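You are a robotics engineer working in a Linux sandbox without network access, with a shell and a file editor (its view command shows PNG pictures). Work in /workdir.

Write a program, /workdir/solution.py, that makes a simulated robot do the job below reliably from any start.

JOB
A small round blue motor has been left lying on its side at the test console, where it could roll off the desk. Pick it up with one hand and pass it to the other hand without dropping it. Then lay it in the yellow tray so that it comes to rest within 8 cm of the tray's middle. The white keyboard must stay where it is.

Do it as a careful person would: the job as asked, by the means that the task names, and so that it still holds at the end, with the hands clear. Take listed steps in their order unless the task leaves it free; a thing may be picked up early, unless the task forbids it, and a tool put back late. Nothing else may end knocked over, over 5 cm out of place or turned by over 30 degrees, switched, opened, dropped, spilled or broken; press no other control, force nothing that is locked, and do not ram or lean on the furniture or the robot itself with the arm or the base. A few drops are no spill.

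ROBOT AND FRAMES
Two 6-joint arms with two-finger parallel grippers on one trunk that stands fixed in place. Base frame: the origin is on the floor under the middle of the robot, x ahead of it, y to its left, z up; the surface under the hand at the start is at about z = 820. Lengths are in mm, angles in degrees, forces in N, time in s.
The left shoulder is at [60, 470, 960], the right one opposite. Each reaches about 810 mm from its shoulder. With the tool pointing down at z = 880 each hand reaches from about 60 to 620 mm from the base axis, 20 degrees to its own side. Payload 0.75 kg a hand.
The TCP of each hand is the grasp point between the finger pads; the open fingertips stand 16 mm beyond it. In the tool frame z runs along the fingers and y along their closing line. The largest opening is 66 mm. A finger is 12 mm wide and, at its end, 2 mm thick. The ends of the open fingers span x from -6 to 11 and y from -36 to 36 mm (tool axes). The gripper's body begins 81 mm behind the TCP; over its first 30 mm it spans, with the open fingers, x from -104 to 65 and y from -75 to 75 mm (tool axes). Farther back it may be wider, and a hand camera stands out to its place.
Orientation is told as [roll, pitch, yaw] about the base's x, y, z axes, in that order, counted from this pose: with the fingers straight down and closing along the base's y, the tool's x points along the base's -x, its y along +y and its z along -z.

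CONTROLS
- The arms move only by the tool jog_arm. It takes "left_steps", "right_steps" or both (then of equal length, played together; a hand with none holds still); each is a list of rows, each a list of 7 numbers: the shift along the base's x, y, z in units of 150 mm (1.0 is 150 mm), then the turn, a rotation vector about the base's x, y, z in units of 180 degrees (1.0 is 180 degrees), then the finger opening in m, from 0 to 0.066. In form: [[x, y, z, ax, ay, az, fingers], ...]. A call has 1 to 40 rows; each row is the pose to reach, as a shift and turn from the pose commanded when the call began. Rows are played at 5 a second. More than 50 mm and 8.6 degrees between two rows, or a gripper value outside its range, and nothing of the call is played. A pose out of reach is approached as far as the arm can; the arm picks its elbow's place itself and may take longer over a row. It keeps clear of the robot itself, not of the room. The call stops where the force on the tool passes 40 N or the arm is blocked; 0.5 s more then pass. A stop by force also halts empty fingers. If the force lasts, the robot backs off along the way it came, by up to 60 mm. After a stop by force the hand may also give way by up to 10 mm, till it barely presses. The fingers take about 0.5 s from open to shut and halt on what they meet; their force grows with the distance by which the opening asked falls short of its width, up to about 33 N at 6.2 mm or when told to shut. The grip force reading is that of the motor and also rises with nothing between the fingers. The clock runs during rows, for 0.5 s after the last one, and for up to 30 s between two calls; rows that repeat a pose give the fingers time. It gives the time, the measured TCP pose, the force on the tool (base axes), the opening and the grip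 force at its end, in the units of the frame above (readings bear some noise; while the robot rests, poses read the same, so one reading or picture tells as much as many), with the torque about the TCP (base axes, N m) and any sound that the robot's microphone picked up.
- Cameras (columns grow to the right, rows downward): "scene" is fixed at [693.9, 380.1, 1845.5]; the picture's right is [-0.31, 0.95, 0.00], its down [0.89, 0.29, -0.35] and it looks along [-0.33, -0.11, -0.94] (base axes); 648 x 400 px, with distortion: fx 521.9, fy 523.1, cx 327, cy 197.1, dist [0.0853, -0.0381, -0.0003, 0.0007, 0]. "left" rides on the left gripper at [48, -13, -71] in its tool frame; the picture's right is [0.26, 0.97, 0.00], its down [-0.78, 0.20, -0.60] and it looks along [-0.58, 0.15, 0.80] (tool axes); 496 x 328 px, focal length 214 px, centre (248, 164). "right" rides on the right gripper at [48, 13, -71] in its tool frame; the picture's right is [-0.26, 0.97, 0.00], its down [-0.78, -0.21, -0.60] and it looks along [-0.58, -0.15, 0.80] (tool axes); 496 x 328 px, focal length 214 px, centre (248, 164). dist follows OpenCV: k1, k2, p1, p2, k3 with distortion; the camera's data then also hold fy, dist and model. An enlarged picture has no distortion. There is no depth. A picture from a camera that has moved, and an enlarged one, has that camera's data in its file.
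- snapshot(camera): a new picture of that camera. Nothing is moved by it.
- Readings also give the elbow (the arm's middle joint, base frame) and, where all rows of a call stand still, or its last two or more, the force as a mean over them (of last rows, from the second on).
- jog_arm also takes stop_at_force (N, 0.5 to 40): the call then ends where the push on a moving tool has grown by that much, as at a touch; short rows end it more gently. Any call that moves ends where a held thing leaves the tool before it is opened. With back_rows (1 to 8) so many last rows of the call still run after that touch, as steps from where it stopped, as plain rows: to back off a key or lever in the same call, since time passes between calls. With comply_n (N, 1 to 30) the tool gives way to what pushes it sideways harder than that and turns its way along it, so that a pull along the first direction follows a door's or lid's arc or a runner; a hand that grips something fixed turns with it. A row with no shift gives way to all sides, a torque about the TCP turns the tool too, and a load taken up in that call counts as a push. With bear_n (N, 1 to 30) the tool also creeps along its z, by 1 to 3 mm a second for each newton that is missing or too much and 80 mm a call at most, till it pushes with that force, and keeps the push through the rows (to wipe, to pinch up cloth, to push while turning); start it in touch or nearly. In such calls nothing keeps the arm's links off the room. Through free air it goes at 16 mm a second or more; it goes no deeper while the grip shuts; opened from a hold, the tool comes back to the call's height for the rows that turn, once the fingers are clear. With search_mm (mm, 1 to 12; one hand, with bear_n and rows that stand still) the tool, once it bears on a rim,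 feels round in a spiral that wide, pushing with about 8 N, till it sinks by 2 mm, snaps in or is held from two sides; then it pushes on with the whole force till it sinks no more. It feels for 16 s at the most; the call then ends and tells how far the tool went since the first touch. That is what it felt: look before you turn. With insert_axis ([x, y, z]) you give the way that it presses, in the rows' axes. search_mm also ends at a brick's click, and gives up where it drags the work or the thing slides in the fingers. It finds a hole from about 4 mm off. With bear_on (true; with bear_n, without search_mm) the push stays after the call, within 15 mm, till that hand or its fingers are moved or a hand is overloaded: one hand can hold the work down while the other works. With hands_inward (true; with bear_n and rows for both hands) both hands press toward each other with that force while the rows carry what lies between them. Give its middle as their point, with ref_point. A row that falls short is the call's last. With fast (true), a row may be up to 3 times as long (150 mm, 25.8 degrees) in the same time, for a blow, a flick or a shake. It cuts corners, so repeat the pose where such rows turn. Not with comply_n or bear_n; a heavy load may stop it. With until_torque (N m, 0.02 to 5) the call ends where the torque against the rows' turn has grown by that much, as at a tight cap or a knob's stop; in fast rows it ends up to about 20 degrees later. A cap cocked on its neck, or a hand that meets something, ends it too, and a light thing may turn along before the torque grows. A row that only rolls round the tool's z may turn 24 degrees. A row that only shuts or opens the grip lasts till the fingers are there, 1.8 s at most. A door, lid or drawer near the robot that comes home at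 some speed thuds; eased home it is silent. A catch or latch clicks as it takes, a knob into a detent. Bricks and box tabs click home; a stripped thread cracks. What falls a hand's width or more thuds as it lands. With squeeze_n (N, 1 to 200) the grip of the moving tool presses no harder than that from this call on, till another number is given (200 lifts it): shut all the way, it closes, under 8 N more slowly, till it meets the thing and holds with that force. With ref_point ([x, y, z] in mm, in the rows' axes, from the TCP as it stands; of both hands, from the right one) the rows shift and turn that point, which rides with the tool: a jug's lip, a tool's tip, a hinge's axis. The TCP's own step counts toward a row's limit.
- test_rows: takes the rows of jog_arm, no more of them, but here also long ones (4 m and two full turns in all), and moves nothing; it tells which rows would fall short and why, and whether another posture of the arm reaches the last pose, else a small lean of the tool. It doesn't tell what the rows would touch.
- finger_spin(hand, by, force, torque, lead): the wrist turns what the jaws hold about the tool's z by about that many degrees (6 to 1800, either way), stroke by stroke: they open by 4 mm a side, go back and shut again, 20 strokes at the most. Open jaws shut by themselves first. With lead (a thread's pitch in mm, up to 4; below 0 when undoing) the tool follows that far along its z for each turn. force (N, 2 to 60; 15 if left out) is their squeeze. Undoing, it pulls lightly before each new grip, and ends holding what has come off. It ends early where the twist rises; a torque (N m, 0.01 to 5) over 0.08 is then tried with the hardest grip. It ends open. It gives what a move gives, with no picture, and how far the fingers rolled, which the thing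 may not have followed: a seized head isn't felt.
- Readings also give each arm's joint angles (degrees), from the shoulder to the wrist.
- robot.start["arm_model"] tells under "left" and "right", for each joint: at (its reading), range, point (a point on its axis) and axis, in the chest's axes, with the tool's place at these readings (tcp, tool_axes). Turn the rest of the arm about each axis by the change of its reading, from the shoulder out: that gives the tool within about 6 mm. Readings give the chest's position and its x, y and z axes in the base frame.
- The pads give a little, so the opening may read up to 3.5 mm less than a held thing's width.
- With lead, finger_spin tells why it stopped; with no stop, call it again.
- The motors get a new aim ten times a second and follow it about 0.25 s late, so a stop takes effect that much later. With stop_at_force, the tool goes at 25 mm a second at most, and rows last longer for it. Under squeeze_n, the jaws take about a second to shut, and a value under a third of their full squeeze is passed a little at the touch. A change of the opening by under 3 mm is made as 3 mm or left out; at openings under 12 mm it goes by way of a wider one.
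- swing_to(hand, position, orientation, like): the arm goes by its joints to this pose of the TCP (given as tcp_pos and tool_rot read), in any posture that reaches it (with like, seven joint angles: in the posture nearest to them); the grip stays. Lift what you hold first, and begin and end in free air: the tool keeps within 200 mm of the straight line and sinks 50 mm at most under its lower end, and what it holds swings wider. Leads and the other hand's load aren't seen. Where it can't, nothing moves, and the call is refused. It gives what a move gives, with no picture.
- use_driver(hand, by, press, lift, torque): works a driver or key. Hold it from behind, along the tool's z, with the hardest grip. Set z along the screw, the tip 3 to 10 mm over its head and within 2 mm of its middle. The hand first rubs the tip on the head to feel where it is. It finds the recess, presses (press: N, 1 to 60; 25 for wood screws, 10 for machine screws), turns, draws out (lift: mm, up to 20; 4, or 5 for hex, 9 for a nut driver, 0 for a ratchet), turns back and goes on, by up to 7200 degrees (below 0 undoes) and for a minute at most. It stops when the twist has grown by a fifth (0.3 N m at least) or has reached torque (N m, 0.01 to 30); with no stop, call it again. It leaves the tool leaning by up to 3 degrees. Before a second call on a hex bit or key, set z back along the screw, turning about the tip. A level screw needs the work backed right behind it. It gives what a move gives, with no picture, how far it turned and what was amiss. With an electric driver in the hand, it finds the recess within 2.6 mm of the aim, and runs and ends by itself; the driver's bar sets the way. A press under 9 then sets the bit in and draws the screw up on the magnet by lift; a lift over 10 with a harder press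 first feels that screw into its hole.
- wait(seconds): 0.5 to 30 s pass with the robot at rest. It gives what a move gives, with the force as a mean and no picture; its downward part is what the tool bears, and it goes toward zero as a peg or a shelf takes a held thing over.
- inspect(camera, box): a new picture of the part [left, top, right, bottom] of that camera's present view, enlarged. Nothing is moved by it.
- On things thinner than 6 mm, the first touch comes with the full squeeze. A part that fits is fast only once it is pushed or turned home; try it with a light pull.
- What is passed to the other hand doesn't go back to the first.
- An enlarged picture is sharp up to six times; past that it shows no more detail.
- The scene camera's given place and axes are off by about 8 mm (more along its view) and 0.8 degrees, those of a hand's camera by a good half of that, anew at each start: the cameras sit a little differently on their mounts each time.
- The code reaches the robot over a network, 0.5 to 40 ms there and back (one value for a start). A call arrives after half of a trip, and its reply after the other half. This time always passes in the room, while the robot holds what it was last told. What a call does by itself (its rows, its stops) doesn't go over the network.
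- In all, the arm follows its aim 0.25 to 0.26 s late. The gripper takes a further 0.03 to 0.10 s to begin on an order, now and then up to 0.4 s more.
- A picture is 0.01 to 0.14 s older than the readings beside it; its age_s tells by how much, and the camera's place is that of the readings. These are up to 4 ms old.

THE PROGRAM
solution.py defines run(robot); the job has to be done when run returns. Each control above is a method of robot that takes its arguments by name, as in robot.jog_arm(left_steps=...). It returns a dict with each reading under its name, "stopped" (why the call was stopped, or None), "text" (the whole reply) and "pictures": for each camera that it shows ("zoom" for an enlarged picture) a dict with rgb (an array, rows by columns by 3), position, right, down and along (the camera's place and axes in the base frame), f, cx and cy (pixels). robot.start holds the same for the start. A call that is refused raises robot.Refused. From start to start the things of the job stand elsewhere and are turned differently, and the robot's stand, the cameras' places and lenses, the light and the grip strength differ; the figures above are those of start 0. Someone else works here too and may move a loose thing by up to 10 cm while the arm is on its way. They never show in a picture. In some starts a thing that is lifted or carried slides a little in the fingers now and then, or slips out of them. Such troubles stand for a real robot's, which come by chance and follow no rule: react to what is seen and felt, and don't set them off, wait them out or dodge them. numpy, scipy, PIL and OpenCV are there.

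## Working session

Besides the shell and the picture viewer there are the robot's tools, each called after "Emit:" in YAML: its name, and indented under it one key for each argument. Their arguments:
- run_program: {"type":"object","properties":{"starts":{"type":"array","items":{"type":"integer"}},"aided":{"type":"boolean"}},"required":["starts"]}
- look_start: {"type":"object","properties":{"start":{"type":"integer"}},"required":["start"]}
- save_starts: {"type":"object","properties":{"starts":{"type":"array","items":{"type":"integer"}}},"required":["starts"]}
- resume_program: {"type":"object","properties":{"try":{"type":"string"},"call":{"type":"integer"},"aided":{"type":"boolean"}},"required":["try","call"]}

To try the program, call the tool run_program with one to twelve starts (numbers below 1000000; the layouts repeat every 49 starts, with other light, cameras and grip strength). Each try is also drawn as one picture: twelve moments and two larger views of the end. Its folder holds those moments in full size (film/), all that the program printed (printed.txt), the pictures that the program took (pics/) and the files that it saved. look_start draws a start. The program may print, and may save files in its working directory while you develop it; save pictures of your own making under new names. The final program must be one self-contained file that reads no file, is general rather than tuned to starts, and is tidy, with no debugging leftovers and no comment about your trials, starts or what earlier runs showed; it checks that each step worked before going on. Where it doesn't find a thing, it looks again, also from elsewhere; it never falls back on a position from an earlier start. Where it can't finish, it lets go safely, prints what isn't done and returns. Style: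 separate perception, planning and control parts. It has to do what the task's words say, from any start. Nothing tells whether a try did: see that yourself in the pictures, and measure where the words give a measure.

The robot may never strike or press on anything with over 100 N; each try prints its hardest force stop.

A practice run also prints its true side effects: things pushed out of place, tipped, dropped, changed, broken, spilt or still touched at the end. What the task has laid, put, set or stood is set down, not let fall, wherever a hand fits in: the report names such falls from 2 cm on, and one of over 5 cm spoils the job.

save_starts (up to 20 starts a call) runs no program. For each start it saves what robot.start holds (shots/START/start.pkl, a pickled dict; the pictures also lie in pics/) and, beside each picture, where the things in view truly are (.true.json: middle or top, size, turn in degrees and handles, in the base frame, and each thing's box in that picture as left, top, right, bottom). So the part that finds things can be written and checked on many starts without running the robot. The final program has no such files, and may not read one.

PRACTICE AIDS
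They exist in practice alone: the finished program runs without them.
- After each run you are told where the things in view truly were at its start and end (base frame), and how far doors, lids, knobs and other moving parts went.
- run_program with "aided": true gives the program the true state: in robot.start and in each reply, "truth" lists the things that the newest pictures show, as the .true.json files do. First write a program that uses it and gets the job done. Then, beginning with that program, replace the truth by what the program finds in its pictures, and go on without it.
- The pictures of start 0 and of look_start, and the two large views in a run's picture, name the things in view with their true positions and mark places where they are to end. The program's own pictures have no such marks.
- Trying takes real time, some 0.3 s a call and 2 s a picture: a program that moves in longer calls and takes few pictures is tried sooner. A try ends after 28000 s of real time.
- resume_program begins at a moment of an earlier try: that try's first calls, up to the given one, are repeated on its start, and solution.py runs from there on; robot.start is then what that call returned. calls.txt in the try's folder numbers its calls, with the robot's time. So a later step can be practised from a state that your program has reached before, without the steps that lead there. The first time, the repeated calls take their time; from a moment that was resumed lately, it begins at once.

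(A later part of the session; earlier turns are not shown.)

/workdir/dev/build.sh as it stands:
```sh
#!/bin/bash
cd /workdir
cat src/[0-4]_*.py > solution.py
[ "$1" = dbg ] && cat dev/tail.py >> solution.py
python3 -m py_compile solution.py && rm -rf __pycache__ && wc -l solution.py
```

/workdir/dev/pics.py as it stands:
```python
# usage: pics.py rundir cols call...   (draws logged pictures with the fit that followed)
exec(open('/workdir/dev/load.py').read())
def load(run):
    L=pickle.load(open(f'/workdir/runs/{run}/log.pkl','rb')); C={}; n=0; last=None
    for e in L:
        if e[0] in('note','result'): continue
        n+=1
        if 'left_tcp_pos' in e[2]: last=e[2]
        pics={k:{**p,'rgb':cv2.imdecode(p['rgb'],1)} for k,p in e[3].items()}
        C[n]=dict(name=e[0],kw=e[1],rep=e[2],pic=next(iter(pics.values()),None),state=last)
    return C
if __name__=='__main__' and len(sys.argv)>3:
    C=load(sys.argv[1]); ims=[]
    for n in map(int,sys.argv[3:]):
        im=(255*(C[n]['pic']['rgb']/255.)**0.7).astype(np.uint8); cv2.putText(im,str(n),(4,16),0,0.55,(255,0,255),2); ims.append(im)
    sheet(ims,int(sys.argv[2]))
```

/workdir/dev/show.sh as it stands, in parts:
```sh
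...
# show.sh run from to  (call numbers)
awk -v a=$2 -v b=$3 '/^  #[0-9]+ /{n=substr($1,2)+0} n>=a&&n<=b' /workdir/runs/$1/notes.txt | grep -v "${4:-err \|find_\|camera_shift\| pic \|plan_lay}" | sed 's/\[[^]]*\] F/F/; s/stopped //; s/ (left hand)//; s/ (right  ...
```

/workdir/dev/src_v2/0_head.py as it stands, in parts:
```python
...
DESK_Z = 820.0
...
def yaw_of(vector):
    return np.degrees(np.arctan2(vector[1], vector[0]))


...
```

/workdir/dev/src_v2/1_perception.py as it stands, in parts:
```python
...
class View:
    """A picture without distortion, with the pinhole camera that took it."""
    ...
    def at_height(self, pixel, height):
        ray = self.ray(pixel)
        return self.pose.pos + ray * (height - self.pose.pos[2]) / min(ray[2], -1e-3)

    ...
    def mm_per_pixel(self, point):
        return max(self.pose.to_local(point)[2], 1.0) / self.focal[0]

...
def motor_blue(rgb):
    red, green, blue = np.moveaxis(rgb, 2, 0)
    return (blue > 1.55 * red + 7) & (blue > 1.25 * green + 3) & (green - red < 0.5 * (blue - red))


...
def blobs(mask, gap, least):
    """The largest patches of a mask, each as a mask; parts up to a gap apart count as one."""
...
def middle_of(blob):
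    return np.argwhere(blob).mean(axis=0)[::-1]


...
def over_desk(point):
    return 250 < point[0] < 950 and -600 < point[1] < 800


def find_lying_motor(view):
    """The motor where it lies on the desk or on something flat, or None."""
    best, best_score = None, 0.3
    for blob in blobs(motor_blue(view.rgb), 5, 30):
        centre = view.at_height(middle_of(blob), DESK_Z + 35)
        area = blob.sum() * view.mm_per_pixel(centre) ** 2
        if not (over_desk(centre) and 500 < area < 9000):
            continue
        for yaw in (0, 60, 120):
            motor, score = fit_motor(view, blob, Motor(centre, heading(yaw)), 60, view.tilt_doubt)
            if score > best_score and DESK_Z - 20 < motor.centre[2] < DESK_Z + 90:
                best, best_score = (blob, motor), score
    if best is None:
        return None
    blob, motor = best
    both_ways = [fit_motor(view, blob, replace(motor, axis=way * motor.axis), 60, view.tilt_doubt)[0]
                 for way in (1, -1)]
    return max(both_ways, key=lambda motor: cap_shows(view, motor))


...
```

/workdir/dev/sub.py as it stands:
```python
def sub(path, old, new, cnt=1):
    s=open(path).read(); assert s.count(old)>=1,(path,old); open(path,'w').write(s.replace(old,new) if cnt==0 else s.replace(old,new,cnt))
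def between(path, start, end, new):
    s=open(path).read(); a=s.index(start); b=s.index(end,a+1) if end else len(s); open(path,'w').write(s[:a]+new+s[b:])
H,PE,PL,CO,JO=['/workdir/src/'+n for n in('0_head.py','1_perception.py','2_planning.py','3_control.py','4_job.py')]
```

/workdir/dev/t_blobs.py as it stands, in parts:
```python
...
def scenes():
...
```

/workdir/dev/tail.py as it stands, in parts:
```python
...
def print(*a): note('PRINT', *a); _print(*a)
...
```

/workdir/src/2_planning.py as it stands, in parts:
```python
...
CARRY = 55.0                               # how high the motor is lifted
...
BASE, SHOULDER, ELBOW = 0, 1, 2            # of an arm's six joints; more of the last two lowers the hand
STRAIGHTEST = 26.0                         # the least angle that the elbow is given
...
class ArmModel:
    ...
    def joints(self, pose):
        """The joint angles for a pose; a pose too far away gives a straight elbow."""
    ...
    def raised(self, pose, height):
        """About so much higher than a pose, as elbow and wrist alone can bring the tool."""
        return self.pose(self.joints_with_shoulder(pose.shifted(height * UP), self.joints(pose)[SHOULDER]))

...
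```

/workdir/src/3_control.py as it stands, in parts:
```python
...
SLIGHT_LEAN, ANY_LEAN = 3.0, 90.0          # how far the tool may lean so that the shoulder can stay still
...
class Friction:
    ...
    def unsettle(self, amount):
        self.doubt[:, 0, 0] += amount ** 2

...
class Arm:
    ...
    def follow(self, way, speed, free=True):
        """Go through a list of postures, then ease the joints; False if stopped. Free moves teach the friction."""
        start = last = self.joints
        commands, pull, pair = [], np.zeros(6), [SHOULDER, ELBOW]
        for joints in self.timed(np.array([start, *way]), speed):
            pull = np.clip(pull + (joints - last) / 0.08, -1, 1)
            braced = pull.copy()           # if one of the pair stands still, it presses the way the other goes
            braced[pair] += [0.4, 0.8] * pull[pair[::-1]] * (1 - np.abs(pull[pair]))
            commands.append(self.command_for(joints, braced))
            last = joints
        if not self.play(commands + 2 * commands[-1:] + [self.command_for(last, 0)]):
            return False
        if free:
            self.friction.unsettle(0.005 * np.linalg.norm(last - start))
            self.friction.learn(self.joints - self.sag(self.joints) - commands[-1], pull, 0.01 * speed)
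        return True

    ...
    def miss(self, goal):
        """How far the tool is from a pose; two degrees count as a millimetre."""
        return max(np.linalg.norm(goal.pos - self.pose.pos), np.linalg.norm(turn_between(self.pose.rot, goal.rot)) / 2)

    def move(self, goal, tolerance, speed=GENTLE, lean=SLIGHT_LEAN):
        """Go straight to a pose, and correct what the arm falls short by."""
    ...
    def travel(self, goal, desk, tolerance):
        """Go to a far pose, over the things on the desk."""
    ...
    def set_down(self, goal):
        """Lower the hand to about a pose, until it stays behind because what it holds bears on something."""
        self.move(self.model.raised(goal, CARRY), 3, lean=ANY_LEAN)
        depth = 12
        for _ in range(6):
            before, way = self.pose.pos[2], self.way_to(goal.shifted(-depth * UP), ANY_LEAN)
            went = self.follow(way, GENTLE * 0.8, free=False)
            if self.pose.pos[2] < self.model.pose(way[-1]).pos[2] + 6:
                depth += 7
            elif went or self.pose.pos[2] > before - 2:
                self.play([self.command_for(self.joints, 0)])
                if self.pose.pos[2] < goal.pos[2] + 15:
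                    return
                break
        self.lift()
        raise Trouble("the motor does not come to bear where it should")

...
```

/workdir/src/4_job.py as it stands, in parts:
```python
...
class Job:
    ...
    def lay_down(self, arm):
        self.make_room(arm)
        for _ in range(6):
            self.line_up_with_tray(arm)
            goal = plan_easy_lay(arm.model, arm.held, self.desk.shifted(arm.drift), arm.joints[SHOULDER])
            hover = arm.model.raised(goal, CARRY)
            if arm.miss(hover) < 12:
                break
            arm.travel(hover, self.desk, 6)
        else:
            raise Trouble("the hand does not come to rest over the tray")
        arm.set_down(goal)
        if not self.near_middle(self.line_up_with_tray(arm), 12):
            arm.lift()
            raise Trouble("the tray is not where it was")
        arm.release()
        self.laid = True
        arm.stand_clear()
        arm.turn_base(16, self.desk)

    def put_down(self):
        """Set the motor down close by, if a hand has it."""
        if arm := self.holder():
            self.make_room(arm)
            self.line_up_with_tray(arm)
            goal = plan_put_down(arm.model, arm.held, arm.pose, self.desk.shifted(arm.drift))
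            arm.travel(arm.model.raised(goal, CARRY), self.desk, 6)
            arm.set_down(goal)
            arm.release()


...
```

```bash
cd /workdir && grep -n "LAY_DOWN" runs/022_start8/notes.txt | head; awk '/LAY_DOWN/{f=1} f' runs/022_start8/notes.txt | grep -v "find_\|camera_shift\| pic " | sed 's/\[[^]]*\] F/F/; s/ g[0-9.]* / /' | cut -c1-150 | head -90
```

```text
94:LAY_DOWN right
152:LAY_DOWN right
173:LAY_DOWN right
LAY_DOWN right
 stand_clear left
  #35 t59.7 l n10 [567.9,67.,961.1] F[-2.,2.3,-3.6] w54.1 sh55.6 el33.2 
     err [0.4,0.8,-3.4] dq [-0.13  0.27  0.17  0.23  0.    0.13] bias [-0.19 -0.12] band [1.17 0.58] v 15.0
  #36 t61.5 l n6 [567.7,66.8,998.5] F[19.2,-9.7,4.2] w65.9 sh55.9 el25.6 
     err [0.,-0.3,-1.4] dq [-0.01  0.1   0.15  0.18 -0.1   0.03] bias [-0.19 -0.09] band [1.17 0.58] v 30.0
 travel left P([697.5,352.2,998.5] z[3.,-7.2,-6.3]) DB([596.5,23.5,820.] yaw19.7 up[0.,0.]) 25
  #37 t66.1 l n20 [697.5,350.5,990.6] F[-11.7,-0.4,-7.4] w65.9 sh56.1 el26.7 
     err [-0.,-1.7,-7.9] dq [ 0.15  0.03  1.42  0.19 -0.73 -0.43] bias [-0.19 -0.09] band [1.17 0.58] v 30.0
  held M([-6.1,1.,4.4] yaw0.2 tilt-36.3) drift [1.1,0.8,0.]
  lined DB([595.1,33.3,820.] yaw19.3 up[0.,0.]) drift [-2.4,7.1,0.]
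  plan_lay -> (P([565.1,23.5,849.6] z[5.3,3.2,-7.9]) 19.26)
  plan_lay -> (P([563.3,15.5,850.1] z[5.2,3.6,-7.8]) 34.33)
 travel right P([565.4,23.8,904.6] z[5.2,3.1,-8.]) DB([597.5,26.2,820.] yaw19.3 up[0.,0.]) 6
 climb
  #41 t71.1 r n15 [566.2,25.8,967.8] F[12.6,12.6,2.3] w43.2 sh55.6 el27.4 
     err [-0.7,0.4,3.] dq [ 0.02 -0.31  0.12  0.17 -0.03  0.19] bias [-0.15  0.17] band [1.18 0.44] v 30.0
  #42 t73.3 r n8 [564.7,23.4,901.1] F[15.9,18.4,-0.5] w43.2 sh61.2 el27.0 
     err [-0.7,-0.4,-3.5] dq [-0.03  0.31 -0.16  0.28  0.3  -0.46] bias [0.07 0.1 ] band [1.18 0.43] v 30.0
  held M([-4.7,0.3,5.8] yaw0.2 tilt-36.7) drift [-2.4,7.1,0.]
  lined DB([598.3,31.6,820.] yaw19.2 up[0.,0.]) drift [0.1,5.1,0.]
  plan_lay -> (P([578.2,24.8,852.1] z[5.3,3.5,-7.7]) 20.68)
  plan_lay -> (P([577.1,19.7,851.7] z[4.9,3.9,-7.8]) 22.46)
 travel right P([577.3,19.9,906.7] z[4.8,3.8,-7.9]) DB([598.2,26.5,820.] yaw19.2 up[0.,0.]) 6
  #46 t76.9 r n8 [577.,18.6,903.8] F[12.1,12.,-2.9] w43.2 sh60.9 el27.3 
     err [-0.3,-1.3,-2.9] dq [-0.05 -0.15  0.71 -0.05 -0.21  0.05] bias [0.07 0.35] band [1.18 0.44] v 30.0
  held M([-4.7,0.7,5.4] yaw0.2 tilt-36.4) drift [0.1,5.1,0.]
  lined DB([597.8,30.,820.] yaw19.2 up[0.,0.]) drift [-0.1,3.6,0.]
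  plan_lay -> (P([577.8,23.4,851.9] z[5.4,3.4,-7.7]) 19.80)
  plan_lay -> (P([571.6,23.5,851.9] z[5.5,3.2,-7.7]) 17.07)
 set_down right P([571.6,23.5,851.9] z[5.5,3.2,-7.7])
  #50 t82.0 r n16 [571.5,24.2,911.1] F[-10.6,-12.3,-4.7] w43.2 sh61.0 el26.4 
     err [-0.4,0.4,4.2] dq [ 0.03  0.19 -1.19  0.22  1.02 -0.1 ] bias [0.07 0.35] band [1.18 0.44] v 10.0
  #51 t83.5 r n5 [573.1,26.,915.6] F[0.7,1.7,-1.3] w43.2 sh61.1 el25.7 
     err [1.2,2.1,8.7] dq [ 0.01 -0.14 -0.98  0.19  0.06 -0.03] bias [ 0.07 -0.28] band [1.18 0.63] v 10.0
  #52 t85.5 r n6 [573.,25.,914.2] F[7.8,9.6,0.1] w43.2 sh61.2 el25.6 
     err [1.1,1.2,7.3] dq [ 0.01  0.2  -1.55  0.05  0.75  0.03] bias [ 0.07 -0.86] band [1.18 0.63] v 10.0
  #53 t87.3 r n6 [570.7,23.3,895.8] F[13.,14.7,-2.9] w43.2 sh61.4 el28.2 
     err [-1.2,-0.6,-11.1] dq [-0.    0.27  1.31  0.03 -0.88 -0.06] bias [ 0.07 -0.47] band [1.18 0.44] v 10.0
PRINT Trouble: the right hand did not get to its place.
LAY_DOWN right
  held M([-4.4,0.6,5.7] yaw-0.4 tilt-36.6) drift [-0.1,3.6,0.]
  lined DB([597.3,32.3,820.] yaw19.2 up[0.,0.]) drift [-0.7,6.,0.]
  plan_lay -> (P([573.5,24.,852.] z[5.4,3.2,-7.8]) 18.24)
  plan_lay -> (P([570.9,22.9,851.5] z[5.,3.6,-7.9]) 18.59)
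 set_down right P([570.9,22.9,851.5] z[5.,3.6,-7.9])
  #57 t91.4 r n11 [572.8,23.,911.4] F[10.4,10.4,1.2] w43.2 sh61.1 el25.8 
     err [1.4,-0.4,5.4] dq [-0.11 -0.39 -0.07  0.   -0.07 -0.01] bias [ 0.07 -0.5 ] band [1.18 0.42] v 10.0
  #58 t93.0 r n5 [569.8,22.5,897.5] F[13.3,13.,-3.6] w43.2 sh61.2 el27.7 
     err [-1.5,-0.9,-8.5] dq [ 0.06  0.15  1.04 -0.13 -0.42  0.37] bias [ 0.07 -0.15] band [1.18 0.21] v 10.0
  #59 t94.7 r n6 [570.9,22.6,900.4] F[10.2,10.6,-4.3] w43.2 sh61.2 el27.4 
     err [-0.4,-0.8,-5.6] dq [-0.03 -0.19  1.34 -0.05 -0.87 -0.14] bias [0.07 0.27] band [1.18 0.54] v 10.0
  #60 t96.4 r n5 [570.2,22.2,893.8] F[6.7,7.2,-8.] w43.2 sh61.2 el28.5 
     err [-1.1,-1.2,-12.2] dq [-0.03  0.16  1.72  0.01 -1.12  0.14] bias [0.07 0.73] band [1.18 0.63] v 10.0
PRINT Trouble: the right hand did not get to its place.
LAY_DOWN right
  held M([-4.6,1.,5.9] yaw-0.3 tilt-36.9) drift [-0.7,6.,0.]
  lined DB([597.9,31.7,820.] yaw19.5 up[0.,0.]) drift [-0.1,5.,0.]
  plan_lay -> (P([576.6,25.6,852.3] z[5.5,3.3,-7.7]) 19.18)
  plan_lay -> (P([581.8,23.5,852.7] z[5.2,4.,-7.5]) 23.67)
 travel right P([578.5,27.7,903.5] z[6.,2.9,-7.4]) DB([597.9,26.7,820.] yaw19.5 up[0.,0.]) 6
  #64 t99.7 r n7 [579.7,26.4,904.4] F[-13.7,-16.1,-8.6] w43.2 sh61.3 el28.7 
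     err [1.4,-1.1,0.9] dq [-0.11  0.27 -0.72  0.01  0.5   0.13] bias [0.07 0.64] band [1.18 0.63] v 30.0
  held M([-5.,0.5,5.5] yaw-0.0 tilt-36.7) drift [-0.1,5.,0.]
  lined DB([596.2,31.4,820.] yaw19.5 up[0.,0.]) drift [-1.8,4.8,0.]
  plan_lay -> (P([577.2,24.9,851.6] z[5.3,3.4,-7.7]) 20.59)
  plan_lay -> (P([570.2,19.1,850.9] z[4.6,3.7,-8.1]) 19.79)
 set_down right P([570.2,19.1,850.9] z[4.6,3.7,-8.1])
  #68 t104.7 r n14 [570.8,21.5,913.7] F[-20.5,-21.5,-6.4] w43.2 sh60.7 el25.8 
     err [-0.7,1.,10.5] dq [ 0.12 -0.88 -0.01 -0.07  0.23  0.27] bias [0.07 0.63] band [1.18 0.63] v 10.0
  #69 t106.4 r n6 [573.3,20.6,907.6] F[-16.9,-17.8,-8.3] w43.2 sh60.8 el26.7 
     err [1.9,0.2,4.4] dq [-0.09  0.18 -0.99 -0.    0.33  0.  ] bias [0.07 0.19] band [1.18 0.63] v 10.0
  #70 t108.0 r n5 [572.5,21.6,911.6] F[-22.,-21.5,-6.7] w43.2 sh60.8 el26.0 
     err [1.,1.2,8.4] dq [ 0.01 -0.01 -1.31  0.05  0.64 -0.22] bias [ 0.07 -0.22] band [1.18 0.63] v 10.0
  #71 t109.9 r n6 [571.3,19.7,894.7] F[0.,0.6,-6.8] w43.2 sh61.2 el27.9 
     err [-0.2,-0.7,-8.5] dq [-0.03  0.66  0.09 -0.01 -0.12 -0.28] bias [ 0.07 -0.19] band [1.18 0.62] v 10.0
  #72 t113.5 r n15 [572.7,21.5,851.] F[-12.5,-13.,-1.4] w43.2 sh60.8 el37.8 
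     err [2.7,2.6,12.1] dq [-0.04 -0.42 -1.04  0.21  0.31  0.03] bias [ 0.07 -0.19] band [1.18 0.62] v 8.0
  #73 t114.2 r n1 [572.4,21.6,851.1] F[-19.9,-18.8,-5.8] w43.2 sh60.8 el37.9 
  held M([-6.,-0.,5.2] yaw1.3 tilt-33.2) drift [-1.8,4.8,0.]
  lined DB([598.8,32.,820.] yaw19.4 up[0.,0.]) drift [0.8,5.6,0.]
 release right
  #77 t116.6 r n1 [572.3,21.6,852.1] F[-16.3,-16.,-4.5] w43.5 sh60.8 el37.7 
  #78 t117.5 r n1 [573.1,22.2,853.8] F[-11.7,-11.4,-3.1] w47.4 sh60.8 el37.5 
  #79 t118.4 r n1 [574.,22.6,856.8] F[-14.8,-14.8,-2.5] w54.4 sh60.8 el37.0 
 stand_clear right
  #80 t121.0 r n10 [572.,20.,917.4] F[12.1,12.5,4.3] w54.4 sh60.1 el26.3 
     err [0.9,-0.8,6.5] dq [-0.05 -0.78  0.53 -0.24 -0.28 -0.12] bias [0.07 0.08] band [1.18 0.63] v 15.0
  #81 t124.2 r n13 [576.7,25.4,986.7] F[11.9,17.9,0.5] w65.9 sh60.2 el25.6 
     err [0.3,-0.8,-1.4] dq [-0.04  0.09  0.04 -0.05  0.11  0.21] bias [0.07 0.1 ] band [1.18 0.63] v 30.0
```

```bash
cd /workdir && cat > dev/e1.py <<'E'
exec(open('/workdir/dev/sub.py').read())
sub(PE,'''def find_lying_motor(view):
    """The motor where it lies on the desk or on something flat, or None."""
    best, best_score = None, 0.3
    for blob in blobs(motor_blue(view.rgb), 5, 30):
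        centre = view.at_height(middle_of(blob), DESK_Z + 35)
        area = blob.sum() * view.mm_per_pixel(centre) ** 2
        if not (over_desk(centre) and 500 < area < 9000):
            continue
''','''def like_the_can(view, blob, centre):
    """Whether a blue patch has the can's size and hue; the shaded sides of tool handles are thinner and greener."""
    pixel_size = view.mm_per_pixel(centre)
    thickness = 2 * cv2.distanceTransform(blob.astype(np.uint8), cv2.DIST_L2, 3).max() * pixel_size
    red, green, blue = view.rgb[blob].mean(axis=0)
    return 500 < blob.sum() * pixel_size ** 2 < 9000 and thickness > 15.5 and green - red < 0.39 * (blue - red)


def find_lying_motor(view):
    """The motor where it lies on the desk or on something flat, or None."""
    best, best_score = None, 0.3
    for blob in blobs(motor_blue(view.rgb), 5, 30):
        centre = view.at_height(middle_of(blob), DESK_Z + 35)
        if not (over_desk(centre) and like_the_can(view, blob, centre)):
            continue
''')
sub(CO,'''        if free:
            self.friction.unsettle(0.005 * np.linalg.norm(last - start))
''','''        if free and last[ELBOW] > STRAIGHTEST + 4:
            self.friction.unsettle(0.005 * np.linalg.norm(last - start))
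''')
sub(CO,'''        self.move(self.model.raised(goal, CARRY), 3, lean=ANY_LEAN)
        depth = 12''','''        self.move(self.model.raised(goal, CARRY), 12, lean=ANY_LEAN)
        depth = 12''')
sub(JO,'''            if arm.miss(hover) < 12:
                break
            arm.travel(hover, self.desk, 6)
''','''            if arm.miss(hover) < 25 and abs(arm.model.joints(goal)[SHOULDER] - arm.joints[SHOULDER]) < 1.5:
                break
            arm.travel(hover, self.desk, 12)
''')
sub(JO,'''arm.travel(arm.model.raised(goal, CARRY), self.desk, 6)''','''arm.travel(arm.model.raised(goal, CARRY), self.desk, 12)''')
E
python3 dev/e1.py
cat > dev/t_scene.py <<'E'
exec(open('/workdir/dev/t_blobs.py').read().split("if __name__=='__main__':\n  R=")[0])
for name,pic,c0 in scenes():
    v=View(pic); m=find_lying_motor(v)
    e=None if m is None else np.linalg.norm((m.centre-c0)[:2])
    print(name,'NONE' if m is None else f'{e:.0f}/{yaw_of(m.axis):.0f}',end='; ')
E
python3 dev/t_scene.py
```

```text
s0 10/-89; s1 18/-88; s2 32/-92; s3 22/-92; s4 15/-90; s5 3/-88; s6 15/-92; s7 24/-89; s8 16/-89; s9 18/-91; s10 20/-89; s11 11/-90; s12 35/-92; s13 4/-90; s14 6/-90; s15 14/-86; s16 21/-94; s17 16/-92; s18 18/-92; s19 29/-91; s20 16/-91; s21 17/-91; s22 25/-90; s23 22/-89; s24 15/-91; s25 15/-90; s26 3/-90; s27 11/-94; s28 16/-91; s29 19/-92; s30 19/-90; s31 14/-101; s32 16/-91; s33 6/-90; s34 6/-90; s35 30/-91; s36 10/-92; s37 1/-90; s38 29/-90; 012_start1#70 15/-122; 012_start10#74 20/-118; 012_start33#59 8/-165; 012_start4#69 8/-165; 012_start5#75 14/-136; 017_start2#57 35/-116; 017_start25#101 13/-133; 017_start3#62 31/-123; 017_start35#70 37/-115; 017_start7#131 14/-127; 021_start2#60 36/-126; 021_start25#60 12/-152; 021_start3#64 31/-121; 021_start35#58 36/-137; 021_start7#67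 20/-136; 022_start13#62 4/-125; 022_start14#70 17/-152; 022_start15#59 20/-115; 022_start16#60 22/-110; 022_start17#62 12/-115; 022_start18#108 22/-112; 022_start19#61 37/-132; 022_start6#60 26/-157; 022_start8#85 11/-137; 022_start9#57 17/-151; 
```

```bash
cd /workdir && dev/build.sh dbg
```

```text
1474 solution.py
```

Emit:
run_program:
  starts: [69,71,73,76,81,82,67,57,61,75]
  aided: false

```text
start 69: the program ran to its end; ended at 98 s after 58 calls; force stops 0; side effects: none; picture: runs/023_start69/film.png
truly, at the start (base frame, mm): small motor middle [569.0, 208.0, 863.0], turned -90.0 degrees; hold tray middle [516.0, -30.0, 840.0], turned -176.0 degrees; keyboard middle [590.0, 354.0, 833.0], turned -94.0 degrees; mouse middle [430.0, 644.0, 836.0], turned -90.0 degrees; blue pliers handle middle [431.0, -303.0, 828.0], turned to 0.0 degrees (shut 0.0, open 16.0); crimping pliers middle [453.0, -279.0, 828.0], turned 82.0 degrees
truly, at the end (base frame, mm): small motor middle [516.0, -22.0, 847.0], turned -137.0 degrees; hold tray middle [516.0, -30.0, 840.0], turned -176.0 degrees; keyboard middle [590.0, 354.0, 833.0], turned -94.0 degrees; enter key middle [568.0, 297.0, 841.0], slid to -0.0 (shut 0.0, open 4.0); console emergency stop middle [854.0, 285.0, 915.0], slid to 0.0 (shut 0.0, open 8.0); stop button middle [864.0, 350.0, 896.0], slid to -0.0 (shut 0.0, open 4.0); start button middle [864.0, 405.0, 896.0], slid to -0.0 (shut 0.0, open 4.0); faster button middle [864.0, 460.0, 896.0], slid to -0.0 (shut 0.0, open 4.0); slower button middle [864.0, 515.0, 896.0], slid to -0.0 (shut 0.0, open 4.0); console enable switch middle [861.0, 590.0, 903.0], turned to 90.0 degrees (shut 0.0, open 90.0); crimping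 pliers middle [453.0, -279.0, 828.0], turned 82.0 degrees; monitor middle [1050.0, 318.0, 1152.0], turned -90.0 degrees; blue pliers handle middle [431.0, -303.0, 828.0], turned to 0.0 degrees (shut 0.0, open 16.0)
truly, parts that move: blue pliers handle turns from 0 (shut) to 16 (open) degrees: 0 at the start, 0 to 0 on the way, 0 at the end; enter key slides from 0 (shut) to 4 (open) mm: -0 at the start, -0 to -0 on the way, -0 at the end; console emergency stop slides from 0 (shut) to 8 (open) mm: 0 at the start, 0 to 0 on the way, 0 at the end; stop button slides from 0 (shut) to 4 (open) mm: -0 at the start, -0 to -0 on the way, -0 at the end; start button slides from 0 (shut) to 4 (open) mm: -0 at the start, -0 to -0 on the way, -0 at the end; faster button slides from 0 (shut) to 4 (open) mm: -0 at the start, -0 to -0 on the way, -0 at the end; slower button slides from 0 (shut) to 4 (open) mm: -0 at the start, -0 to -0 on the way, -0 at the end; console enable switch turns from 0 (shut) to 90 (open) degrees: 90 at the start, 90 to 90 on the way, 90 at the end
The motor lies 8 mm from the tray's middle.
Done: the motor has been picked up, passed and laid in the tray.

start 71: the program ran to its end; ended at 95 s after 61 calls; force stops 0; side effects: none; picture: runs/023_start71/film.png
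truly, at the start (base frame, mm): small motor middle [599.0, 184.0, 863.0], turned -90.0 degrees; hold tray middle [586.0, -30.0, 840.0], turned -159.0 degrees; keyboard middle [620.0, 330.0, 833.0], turned -94.0 degrees; mouse middle [460.0, 620.0, 836.0], turned -90.0 degrees; blue pliers handle middle [461.0, -327.0, 828.0], turned to 0.0 degrees (shut 0.0, open 16.0); crimping pliers middle [483.0, -303.0, 828.0], turned 82.0 degrees
truly, at the end (base frame, mm): small motor middle [578.0, -25.0, 847.0], turned -153.0 degrees; hold tray middle [589.0, -29.0, 840.0], turned -159.0 degrees; keyboard middle [620.0, 330.0, 833.0], turned -94.0 degrees; enter key middle [598.0, 273.0, 841.0], slid to -0.0 (shut 0.0, open 4.0); stop button middle [865.0, 300.0, 896.0], slid to -0.0 (shut 0.0, open 4.0); start button middle [865.0, 355.0, 896.0], slid to -0.0 (shut 0.0, open 4.0); console emergency stop middle [854.0, 235.0, 915.0], slid to 0.0 (shut 0.0, open 8.0); faster button middle [865.0, 410.0, 896.0], slid to -0.0 (shut 0.0, open 4.0); slower button middle [865.0, 465.0, 896.0], slid to -0.0 (shut 0.0, open 4.0); console enable switch middle [861.0, 540.0, 903.0], turned to 90.0 degrees (shut 0.0, open 90.0); mouse middle [460.0, 620.0, 836.0], turned -90.0 degrees; monitor middle [1050.0, 267.0, 1152.0], turned -90.0 degrees; crimping pliers middle [483.0, -303.0, 828.0], turned 82.0 degrees
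truly, parts that move: blue pliers handle turns from 0 (shut) to 16 (open) degrees: 0 at the start, 0 to 0 on the way, 0 at the end; enter key slides from 0 (shut) to 4 (open) mm: -0 at the start, -0 to -0 on the way, -0 at the end; console emergency stop slides from 0 (shut) to 8 (open) mm: 0 at the start, 0 to 0 on the way, 0 at the end; stop button slides from 0 (shut) to 4 (open) mm: -0 at the start, -0 to -0 on the way, -0 at the end; start button slides from 0 (shut) to 4 (open) mm: -0 at the start, -0 to -0 on the way, -0 at the end; faster button slides from 0 (shut) to 4 (open) mm: -0 at the start, -0 to -0 on the way, -0 at the end; slower button slides from 0 (shut) to 4 (open) mm: -0 at the start, -0 to -0 on the way, -0 at the end; console enable switch turns from 0 (shut) to 90 (open) degrees: 90 at the start, 90 to 90 on the way, 90 at the end
The motor lies 12 mm from the tray's middle.
Done: the motor has been picked up, passed and laid in the tray.

start 73: the program ran to its end; ended at 90 s after 58 calls; force stops 0; side effects: none; picture: runs/023_start73/film.png
truly, at the start (base frame, mm): small motor middle [583.0, 184.0, 863.0], turned -90.0 degrees; hold tray middle [497.0, -74.0, 840.0], turned 174.0 degrees; keyboard middle [604.0, 330.0, 833.0], turned -94.0 degrees; mouse middle [444.0, 620.0, 836.0], turned -90.0 degrees; blue pliers handle middle [445.0, -327.0, 828.0], turned to 0.0 degrees (shut 0.0, open 16.0); crimping pliers middle [467.0, -303.0, 828.0], turned 82.0 degrees
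truly, at the end (base frame, mm): small motor middle [502.0, -67.0, 847.0], turned 180.0 degrees; hold tray middle [497.0, -74.0, 840.0], turned 174.0 degrees; keyboard middle [604.0, 330.0, 833.0], turned -94.0 degrees; enter key middle [582.0, 273.0, 841.0], slid to -0.0 (shut 0.0, open 4.0); console emergency stop middle [904.0, 235.0, 915.0], slid to 0.0 (shut 0.0, open 8.0); stop button middle [915.0, 300.0, 896.0], slid to -0.0 (shut 0.0, open 4.0); start button middle [915.0, 355.0, 896.0], slid to -0.0 (shut 0.0, open 4.0); crimping pliers middle [467.0, -303.0, 828.0], turned 82.0 degrees; blue pliers handle middle [445.0, -327.0, 828.0], turned to 0.0 degrees (shut 0.0, open 16.0); mouse middle [444.0, 620.0, 836.0], turned -90.0 degrees
truly, parts that move: blue pliers handle turns from 0 (shut) to 16 (open) degrees: 0 at the start, 0 to 0 on the way, 0 at the end; enter key slides from 0 (shut) to 4 (open) mm: -0 at the start, -0 to -0 on the way, -0 at the end; console emergency stop slides from 0 (shut) to 8 (open) mm: 0 at the start, 0 to 0 on the way, 0 at the end; console enable switch turns from 0 (shut) to 90 (open) degrees: 90 at the start, 90 to 90 on the way, 90 at the end; stop button slides from 0 (shut) to 4 (open) mm: -0 at the start, -0 to -0 on the way, -0 at the end; start button slides from 0 (shut) to 4 (open) mm: -0 at the start, -0 to -0 on the way, -0 at the end
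The motor lies 9 mm from the tray's middle.
Done: the motor has been picked up, passed and laid in the tray.

start 76: the program ran to its end; ended at 106 s after 65 calls; force stops 0; side effects: none; picture: runs/023_start76/film.png
truly, at the start (base frame, mm): small motor middle [664.0, 184.0, 863.0], turned -90.0 degrees; hold tray middle [639.0, -45.0, 840.0], turned -161.0 degrees; keyboard middle [685.0, 330.0, 833.0], turned -94.0 degrees; mouse middle [525.0, 620.0, 836.0], turned -90.0 degrees; blue pliers handle middle [526.0, -327.0, 828.0], turned to 0.0 degrees (shut 0.0, open 16.0); crimping pliers middle [548.0, -303.0, 828.0], turned 82.0 degrees
truly, at the end (base frame, mm): small motor middle [617.0, -45.0, 847.0], turned -152.0 degrees; hold tray middle [639.0, -45.0, 840.0], turned -161.0 degrees; keyboard middle [685.0, 330.0, 833.0], turned -94.0 degrees; enter key middle [663.0, 273.0, 841.0], slid to -0.0 (shut 0.0, open 4.0); console emergency stop middle [904.0, 235.0, 915.0], slid to 0.0 (shut 0.0, open 8.0); stop button middle [915.0, 300.0, 896.0], slid to -0.0 (shut 0.0, open 4.0); start button middle [915.0, 355.0, 896.0], slid to -0.0 (shut 0.0, open 4.0); faster button middle [915.0, 410.0, 896.0], slid to -0.0 (shut 0.0, open 4.0); slower button middle [915.0, 465.0, 896.0], slid to -0.0 (shut 0.0, open 4.0); mouse middle [525.0, 620.0, 836.0], turned -90.0 degrees; monitor middle [1100.0, 267.0, 1152.0], turned -90.0 degrees; crimping pliers middle [548.0, -303.0, 828.0], turned 82.0 degrees
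truly, parts that move: blue pliers handle turns from 0 (shut) to 16 (open) degrees: 0 at the start, 0 to 0 on the way, 0 at the end; enter key slides from 0 (shut) to 4 (open) mm: -0 at the start, -0 to -0 on the way, -0 at the end; slower button slides from 0 (shut) to 4 (open) mm: -0 at the start, -0 to -0 on the way, -0 at the end; console enable switch turns from 0 (shut) to 90 (open) degrees: 90 at the start, 90 to 90 on the way, 90 at the end; console emergency stop slides from 0 (shut) to 8 (open) mm: 0 at the start, 0 to 0 on the way, 0 at the end; stop button slides from 0 (shut) to 4 (open) mm: -0 at the start, -0 to -0 on the way, -0 at the end; start button slides from 0 (shut) to 4 (open) mm: -0 at the start, -0 to -0 on the way, -0 at the end; faster button slides from 0 (shut) to 4 (open) mm: -0 at the start, -0 to -0 on the way, -0 at the end
The motor lies 21 mm from the tray's middle.
Done: the motor has been picked up, passed and laid in the tray.

start 81: the program ran to its end; ended at 95 s after 59 calls; force stops 0; side effects: none; picture: runs/023_start81/film.png
truly, at the start (base frame, mm): small motor middle [669.0, 208.0, 863.0], turned -90.0 degrees; hold tray middle [600.0, -14.0, 840.0], turned -171.0 degrees; keyboard middle [690.0, 354.0, 833.0], turned -94.0 degrees; mouse middle [530.0, 644.0, 836.0], turned -90.0 degrees; blue pliers handle middle [531.0, -303.0, 828.0], turned to 0.0 degrees (shut 0.0, open 16.0); crimping pliers middle [553.0, -279.0, 828.0], turned 82.0 degrees
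truly, at the end (base frame, mm): small motor middle [603.0, -8.0, 847.0], turned -127.0 degrees; hold tray middle [600.0, -14.0, 840.0], turned -171.0 degrees; keyboard middle [690.0, 354.0, 833.0], turned -94.0 degrees; enter key middle [668.0, 297.0, 841.0], slid to -0.0 (shut 0.0, open 4.0); console emergency stop middle [954.0, 285.0, 915.0], slid to 0.0 (shut 0.0, open 8.0); stop button middle [965.0, 350.0, 896.0], slid to -0.0 (shut 0.0, open 4.0); start button middle [965.0, 405.0, 896.0], slid to -0.0 (shut 0.0, open 4.0); console enable switch middle [961.0, 590.0, 903.0], turned to 90.0 degrees (shut 0.0, open 90.0); mouse middle [530.0, 644.0, 836.0], turned -90.0 degrees
truly, parts that move: blue pliers handle turns from 0 (shut) to 16 (open) degrees: 0 at the start, 0 to 0 on the way, 0 at the end; enter key slides from 0 (shut) to 4 (open) mm: -0 at the start, -0 to -0 on the way, -0 at the end; faster button slides from 0 (shut) to 4 (open) mm: -0 at the start, -0 to -0 on the way, -0 at the end; slower button slides from 0 (shut) to 4 (open) mm: -0 at the start, -0 to -0 on the way, -0 at the end; console enable switch turns from 0 (shut) to 90 (open) degrees: 90 at the start, 90 to 90 on the way, 90 at the end; console emergency stop slides from 0 (shut) to 8 (open) mm: 0 at the start, 0 to 0 on the way, 0 at the end; stop button slides from 0 (shut) to 4 (open) mm: -0 at the start, -0 to -0 on the way, -0 at the end; start button slides from 0 (shut) to 4 (open) mm: -0 at the start, -0 to -0 on the way, -0 at the end
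The motor lies 8 mm from the tray's middle.
Done: the motor has been picked up, passed and laid in the tray.

start 82: the program ran to its end; ended at 85 s after 54 calls; force stops 0; side effects: none; picture: runs/023_start82/film.png
truly, at the start (base frame, mm): small motor middle [702.0, 184.0, 863.0], turned -90.0 degrees; hold tray middle [534.0, -22.0, 840.0], turned -1.0 degrees; keyboard middle [723.0, 330.0, 833.0], turned -94.0 degrees; blue pliers handle middle [564.0, -327.0, 828.0], turned to 0.0 degrees (shut 0.0, open 16.0); crimping pliers middle [586.0, -303.0, 828.0], turned 82.0 degrees; enter key middle [701.0, 273.0, 841.0], slid to -0.0 (shut 0.0, open 4.0)
truly, at the end (base frame, mm): small motor middle [531.0, -15.0, 847.0], turned -145.0 degrees; hold tray middle [534.0, -22.0, 840.0], turned -1.0 degrees; keyboard middle [723.0, 330.0, 833.0], turned -94.0 degrees; enter key middle [701.0, 273.0, 841.0], slid to -0.0 (shut 0.0, open 4.0); stop button middle [964.0, 300.0, 896.0], slid to -0.0 (shut 0.0, open 4.0); console enable switch middle [961.0, 540.0, 903.0], turned to 90.0 degrees (shut 0.0, open 90.0); mouse middle [563.0, 620.0, 836.0], turned -90.0 degrees
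truly, parts that move: blue pliers handle turns from 0 (shut) to 16 (open) degrees: 0 at the start, 0 to 0 on the way, 0 at the end; enter key slides from 0 (shut) to 4 (open) mm: -0 at the start, -0 to -0 on the way, -0 at the end; console emergency stop slides from 0 (shut) to 8 (open) mm: 0 at the start, 0 to 0 on the way, 0 at the end; stop button slides from 0 (shut) to 4 (open) mm: -0 at the start, -0 to -0 on the way, -0 at the end; start button slides from 0 (shut) to 4 (open) mm: -0 at the start, -0 to -0 on the way, -0 at the end; faster button slides from 0 (shut) to 4 (open) mm: -0 at the start, -0 to -0 on the way, -0 at the end; slower button slides from 0 (shut) to 4 (open) mm: -0 at the start, -0 to -0 on the way, -0 at the end; console enable switch turns from 0 (shut) to 90 (open) degrees: 90 at the start, 90 to 90 on the way, 90 at the end
The motor lies 8 mm from the tray's middle.
Done: the motor has been picked up, passed and laid in the tray.

start 67: the program ran to its end; ended at 90 s after 57 calls; force stops 0; side effects: none; picture: runs/023_start67/film.png
truly, at the start (base frame, mm): small motor middle [650.0, 184.0, 863.0], turned -90.0 degrees; hold tray middle [475.0, -54.0, 840.0], turned -95.0 degrees; keyboard middle [671.0, 330.0, 833.0], turned -94.0 degrees; mouse middle [511.0, 620.0, 836.0], turned -90.0 degrees; blue pliers handle middle [512.0, -327.0, 828.0], turned to 0.0 degrees (shut 0.0, open 16.0); crimping pliers middle [534.0, -303.0, 828.0], turned 82.0 degrees
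truly, at the end (base frame, mm): small motor middle [479.0, -52.0, 847.0], turned -97.0 degrees; hold tray middle [475.0, -54.0, 840.0], turned -95.0 degrees; keyboard middle [671.0, 330.0, 833.0], turned -94.0 degrees; enter key middle [649.0, 273.0, 841.0], slid to -0.0 (shut 0.0, open 4.0); console enable switch middle [911.0, 540.0, 903.0], turned to 90.0 degrees (shut 0.0, open 90.0); mouse middle [511.0, 620.0, 836.0], turned -90.0 degrees; crimping pliers middle [534.0, -303.0, 828.0], turned 82.0 degrees; blue pliers handle middle [512.0, -327.0, 828.0], turned to 0.0 degrees (shut 0.0, open 16.0)
truly, parts that move: blue pliers handle turns from 0 (shut) to 16 (open) degrees: 0 at the start, 0 to 0 on the way, 0 at the end; enter key slides from 0 (shut) to 4 (open) mm: -0 at the start, -0 to -0 on the way, -0 at the end; console enable switch turns from 0 (shut) to 90 (open) degrees: 90 at the start, 90 to 90 on the way, 90 at the end; console emergency stop slides from 0 (shut) to 8 (open) mm: 0 at the start, 0 to 0 on the way, 0 at the end; stop button slides from 0 (shut) to 4 (open) mm: -0 at the start, -0 to -0 on the way, -0 at the end; start button slides from 0 (shut) to 4 (open) mm: -0 at the start, -0 to -0 on the way, -0 at the end; slower button slides from 0 (shut) to 4 (open) mm: -0 at the start, -0 to -0 on the way, -0 at the end
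The motor lies 6 mm from the tray's middle.
Done: the motor has been picked up, passed and laid in the tray.

start 57: the program ran to its end; ended at 108 s after 65 calls; force stops 0; side effects: none; picture: runs/023_start57/film.png
truly, at the start (base frame, mm): small motor middle [639.0, 234.0, 863.0], turned -90.0 degrees; hold tray middle [605.0, 22.0, 840.0], turned 19.0 degrees; keyboard middle [660.0, 380.0, 833.0], turned -94.0 degrees; mouse middle [500.0, 670.0, 836.0], turned -90.0 degrees; blue pliers handle middle [501.0, -277.0, 828.0], turned to 0.0 degrees (shut 0.0, open 16.0); crimping pliers middle [523.0, -253.0, 828.0], turned 82.0 degrees
truly, at the end (base frame, mm): small motor middle [584.0, 13.0, 847.0], turned -141.0 degrees; hold tray middle [605.0, 22.0, 840.0], turned 19.0 degrees; keyboard middle [660.0, 380.0, 833.0], turned -94.0 degrees; enter key middle [638.0, 323.0, 841.0], slid to -0.0 (shut 0.0, open 4.0); console emergency stop middle [954.0, 285.0, 915.0], slid to 0.0 (shut 0.0, open 8.0); stop button middle [964.0, 350.0, 896.0], slid to -0.0 (shut 0.0, open 4.0); console enable switch middle [961.0, 590.0, 903.0], turned to 90.0 degrees (shut 0.0, open 90.0); mouse middle [500.0, 670.0, 836.0], turned -90.0 degrees; crimping pliers middle [523.0, -253.0, 828.0], turned 82.0 degrees; blue pliers handle middle [501.0, -277.0, 828.0], turned to 0.0 degrees (shut 0.0, open 16.0)
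truly, parts that move: blue pliers handle turns from 0 (shut) to 16 (open) degrees: 0 at the start, 0 to 0 on the way, 0 at the end; enter key slides from 0 (shut) to 4 (open) mm: -0 at the start, -0 to -0 on the way, -0 at the end; console emergency stop slides from 0 (shut) to 8 (open) mm: 0 at the start, 0 to 0 on the way, 0 at the end; stop button slides from 0 (shut) to 4 (open) mm: -0 at the start, -0 to -0 on the way, -0 at the end; start button slides from 0 (shut) to 4 (open) mm: -0 at the start, -0 to -0 on the way, -0 at the end; console enable switch turns from 0 (shut) to 90 (open) degrees: 90 at the start, 90 to 90 on the way, 90 at the end
The motor lies 24 mm from the tray's middle.
Done: the motor has been picked up, passed and laid in the tray.

start 61: the program ran to its end; ended at 95 s after 60 calls; force stops 0; side effects: none; picture: runs/023_start61/film.png
truly, at the start (base frame, mm): small motor middle [543.0, 234.0, 863.0], turned -90.0 degrees; hold tray middle [559.0, 11.0, 840.0], turned -169.0 degrees; keyboard middle [564.0, 380.0, 833.0], turned -94.0 degrees; crimping pliers middle [427.0, -253.0, 828.0], turned 82.0 degrees; blue pliers handle middle [405.0, -277.0, 828.0], turned to 0.0 degrees (shut 0.0, open 16.0); mouse middle [404.0, 670.0, 836.0], turned -90.0 degrees; signal lead middle [671.0, -271.0, 851.0]
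truly, at the end (base frame, mm): small motor middle [562.0, 16.0, 847.0], turned -129.0 degrees; hold tray middle [559.0, 11.0, 840.0], turned -169.0 degrees; keyboard middle [564.0, 380.0, 833.0], turned -94.0 degrees; console emergency stop middle [804.0, 285.0, 915.0], slid to 0.0 (shut 0.0, open 8.0); stop button middle [815.0, 350.0, 896.0], slid to -0.0 (shut 0.0, open 4.0); start button middle [815.0, 405.0, 896.0], slid to -0.0 (shut 0.0, open 4.0); faster button middle [815.0, 460.0, 896.0], slid to -0.0 (shut 0.0, open 4.0); enter key middle [542.0, 323.0, 841.0], slid to -0.0 (shut 0.0, open 4.0); slower button middle [815.0, 515.0, 896.0], slid to -0.0 (shut 0.0, open 4.0); console enable switch middle [811.0, 590.0, 903.0], turned to 90.0 degrees (shut 0.0, open 90.0); monitor middle [1000.0, 317.0, 1152.0], turned -90.0 degrees; crimping pliers middle [427.0, -253.0, 828.0], turned 82.0 degrees; monitor cable middle [1043.0, 557.0, 940.0]; blue pliers handle middle [405.0, -277.0, 828.0], turned to 0.0 degrees (shut 0.0, open 16.0)
truly, parts that move: blue pliers handle turns from 0 (shut) to 16 (open) degrees: 0 at the start, 0 to 0 on the way, 0 at the end; enter key slides from 0 (shut) to 4 (open) mm: -0 at the start, -0 to -0 on the way, -0 at the end; console emergency stop slides from 0 (shut) to 8 (open) mm: 0 at the start, 0 to 0 on the way, 0 at the end; stop button slides from 0 (shut) to 4 (open) mm: -0 at the start, -0 to -0 on the way, -0 at the end; start button slides from 0 (shut) to 4 (open) mm: -0 at the start, -0 to -0 on the way, -0 at the end; faster button slides from 0 (shut) to 4 (open) mm: -0 at the start, -0 to -0 on the way, -0 at the end; slower button slides from 0 (shut) to 4 (open) mm: -0 at the start, -0 to -0 on the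 way, -0 at the end; console enable switch turns from 0 (shut) to 90 (open) degrees: 90 at the start, 90 to 90 on the way, 90 at the end
The motor lies 6 mm from the tray's middle.
Done: the motor has been picked up, passed and laid in the tray.

start 75: the program ran to its end; ended at 90 s after 58 calls; force stops 0; side effects: none; picture: runs/023_start75/film.png
truly, at the start (base frame, mm): small motor middle [538.0, 234.0, 863.0], turned -90.0 degrees; hold tray middle [445.0, -8.0, 840.0], turned -93.0 degrees; keyboard middle [559.0, 380.0, 833.0], turned -94.0 degrees; mouse middle [399.0, 670.0, 836.0], turned -90.0 degrees; crimping pliers middle [422.0, -253.0, 828.0], turned 82.0 degrees; blue pliers handle middle [400.0, -277.0, 828.0], turned to 0.0 degrees (shut 0.0, open 16.0)
truly, at the end (base frame, mm): small motor middle [459.0, -3.0, 847.0], turned -118.0 degrees; hold tray middle [446.0, -6.0, 840.0], turned -93.0 degrees; keyboard middle [559.0, 380.0, 833.0], turned -94.0 degrees; enter key middle [537.0, 323.0, 841.0], slid to -0.0 (shut 0.0, open 4.0); console emergency stop middle [854.0, 285.0, 915.0], slid to 0.0 (shut 0.0, open 8.0); stop button middle [865.0, 350.0, 896.0], slid to -0.0 (shut 0.0, open 4.0); start button middle [865.0, 405.0, 896.0], slid to -0.0 (shut 0.0, open 4.0); faster button middle [865.0, 460.0, 896.0], slid to -0.0 (shut 0.0, open 4.0); slower button middle [865.0, 515.0, 896.0], slid to -0.0 (shut 0.0, open 4.0); console enable switch middle [861.0, 590.0, 903.0], turned to 90.0 degrees (shut 0.0, open 90.0); crimping pliers middle [422.0, -253.0, 828.0], turned 82.0 degrees; blue pliers handle middle [400.0, -277.0, 828.0], turned to 0.0 degrees (shut 0.0, open 16.0)
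truly, parts that move: blue pliers handle turns from 0 (shut) to 16 (open) degrees: 0 at the start, 0 to 0 on the way, 0 at the end; enter key slides from 0 (shut) to 4 (open) mm: -0 at the start, -0 to -0 on the way, -0 at the end; console emergency stop slides from 0 (shut) to 8 (open) mm: 0 at the start, 0 to 0 on the way, 0 at the end; stop button slides from 0 (shut) to 4 (open) mm: -0 at the start, -0 to -0 on the way, -0 at the end; start button slides from 0 (shut) to 4 (open) mm: -0 at the start, -0 to -0 on the way, -0 at the end; faster button slides from 0 (shut) to 4 (open) mm: -0 at the start, -0 to -0 on the way, -0 at the end; slower button slides from 0 (shut) to 4 (open) mm: -0 at the start, -0 to -0 on the way, -0 at the end; console enable switch turns from 0 (shut) to 90 (open) degrees: 90 at the start, 90 to 90 on the way, 90 at the end
The motor lies 13 mm from the tray's middle.
Done: the motor has been picked up, passed and laid in the tray.
```

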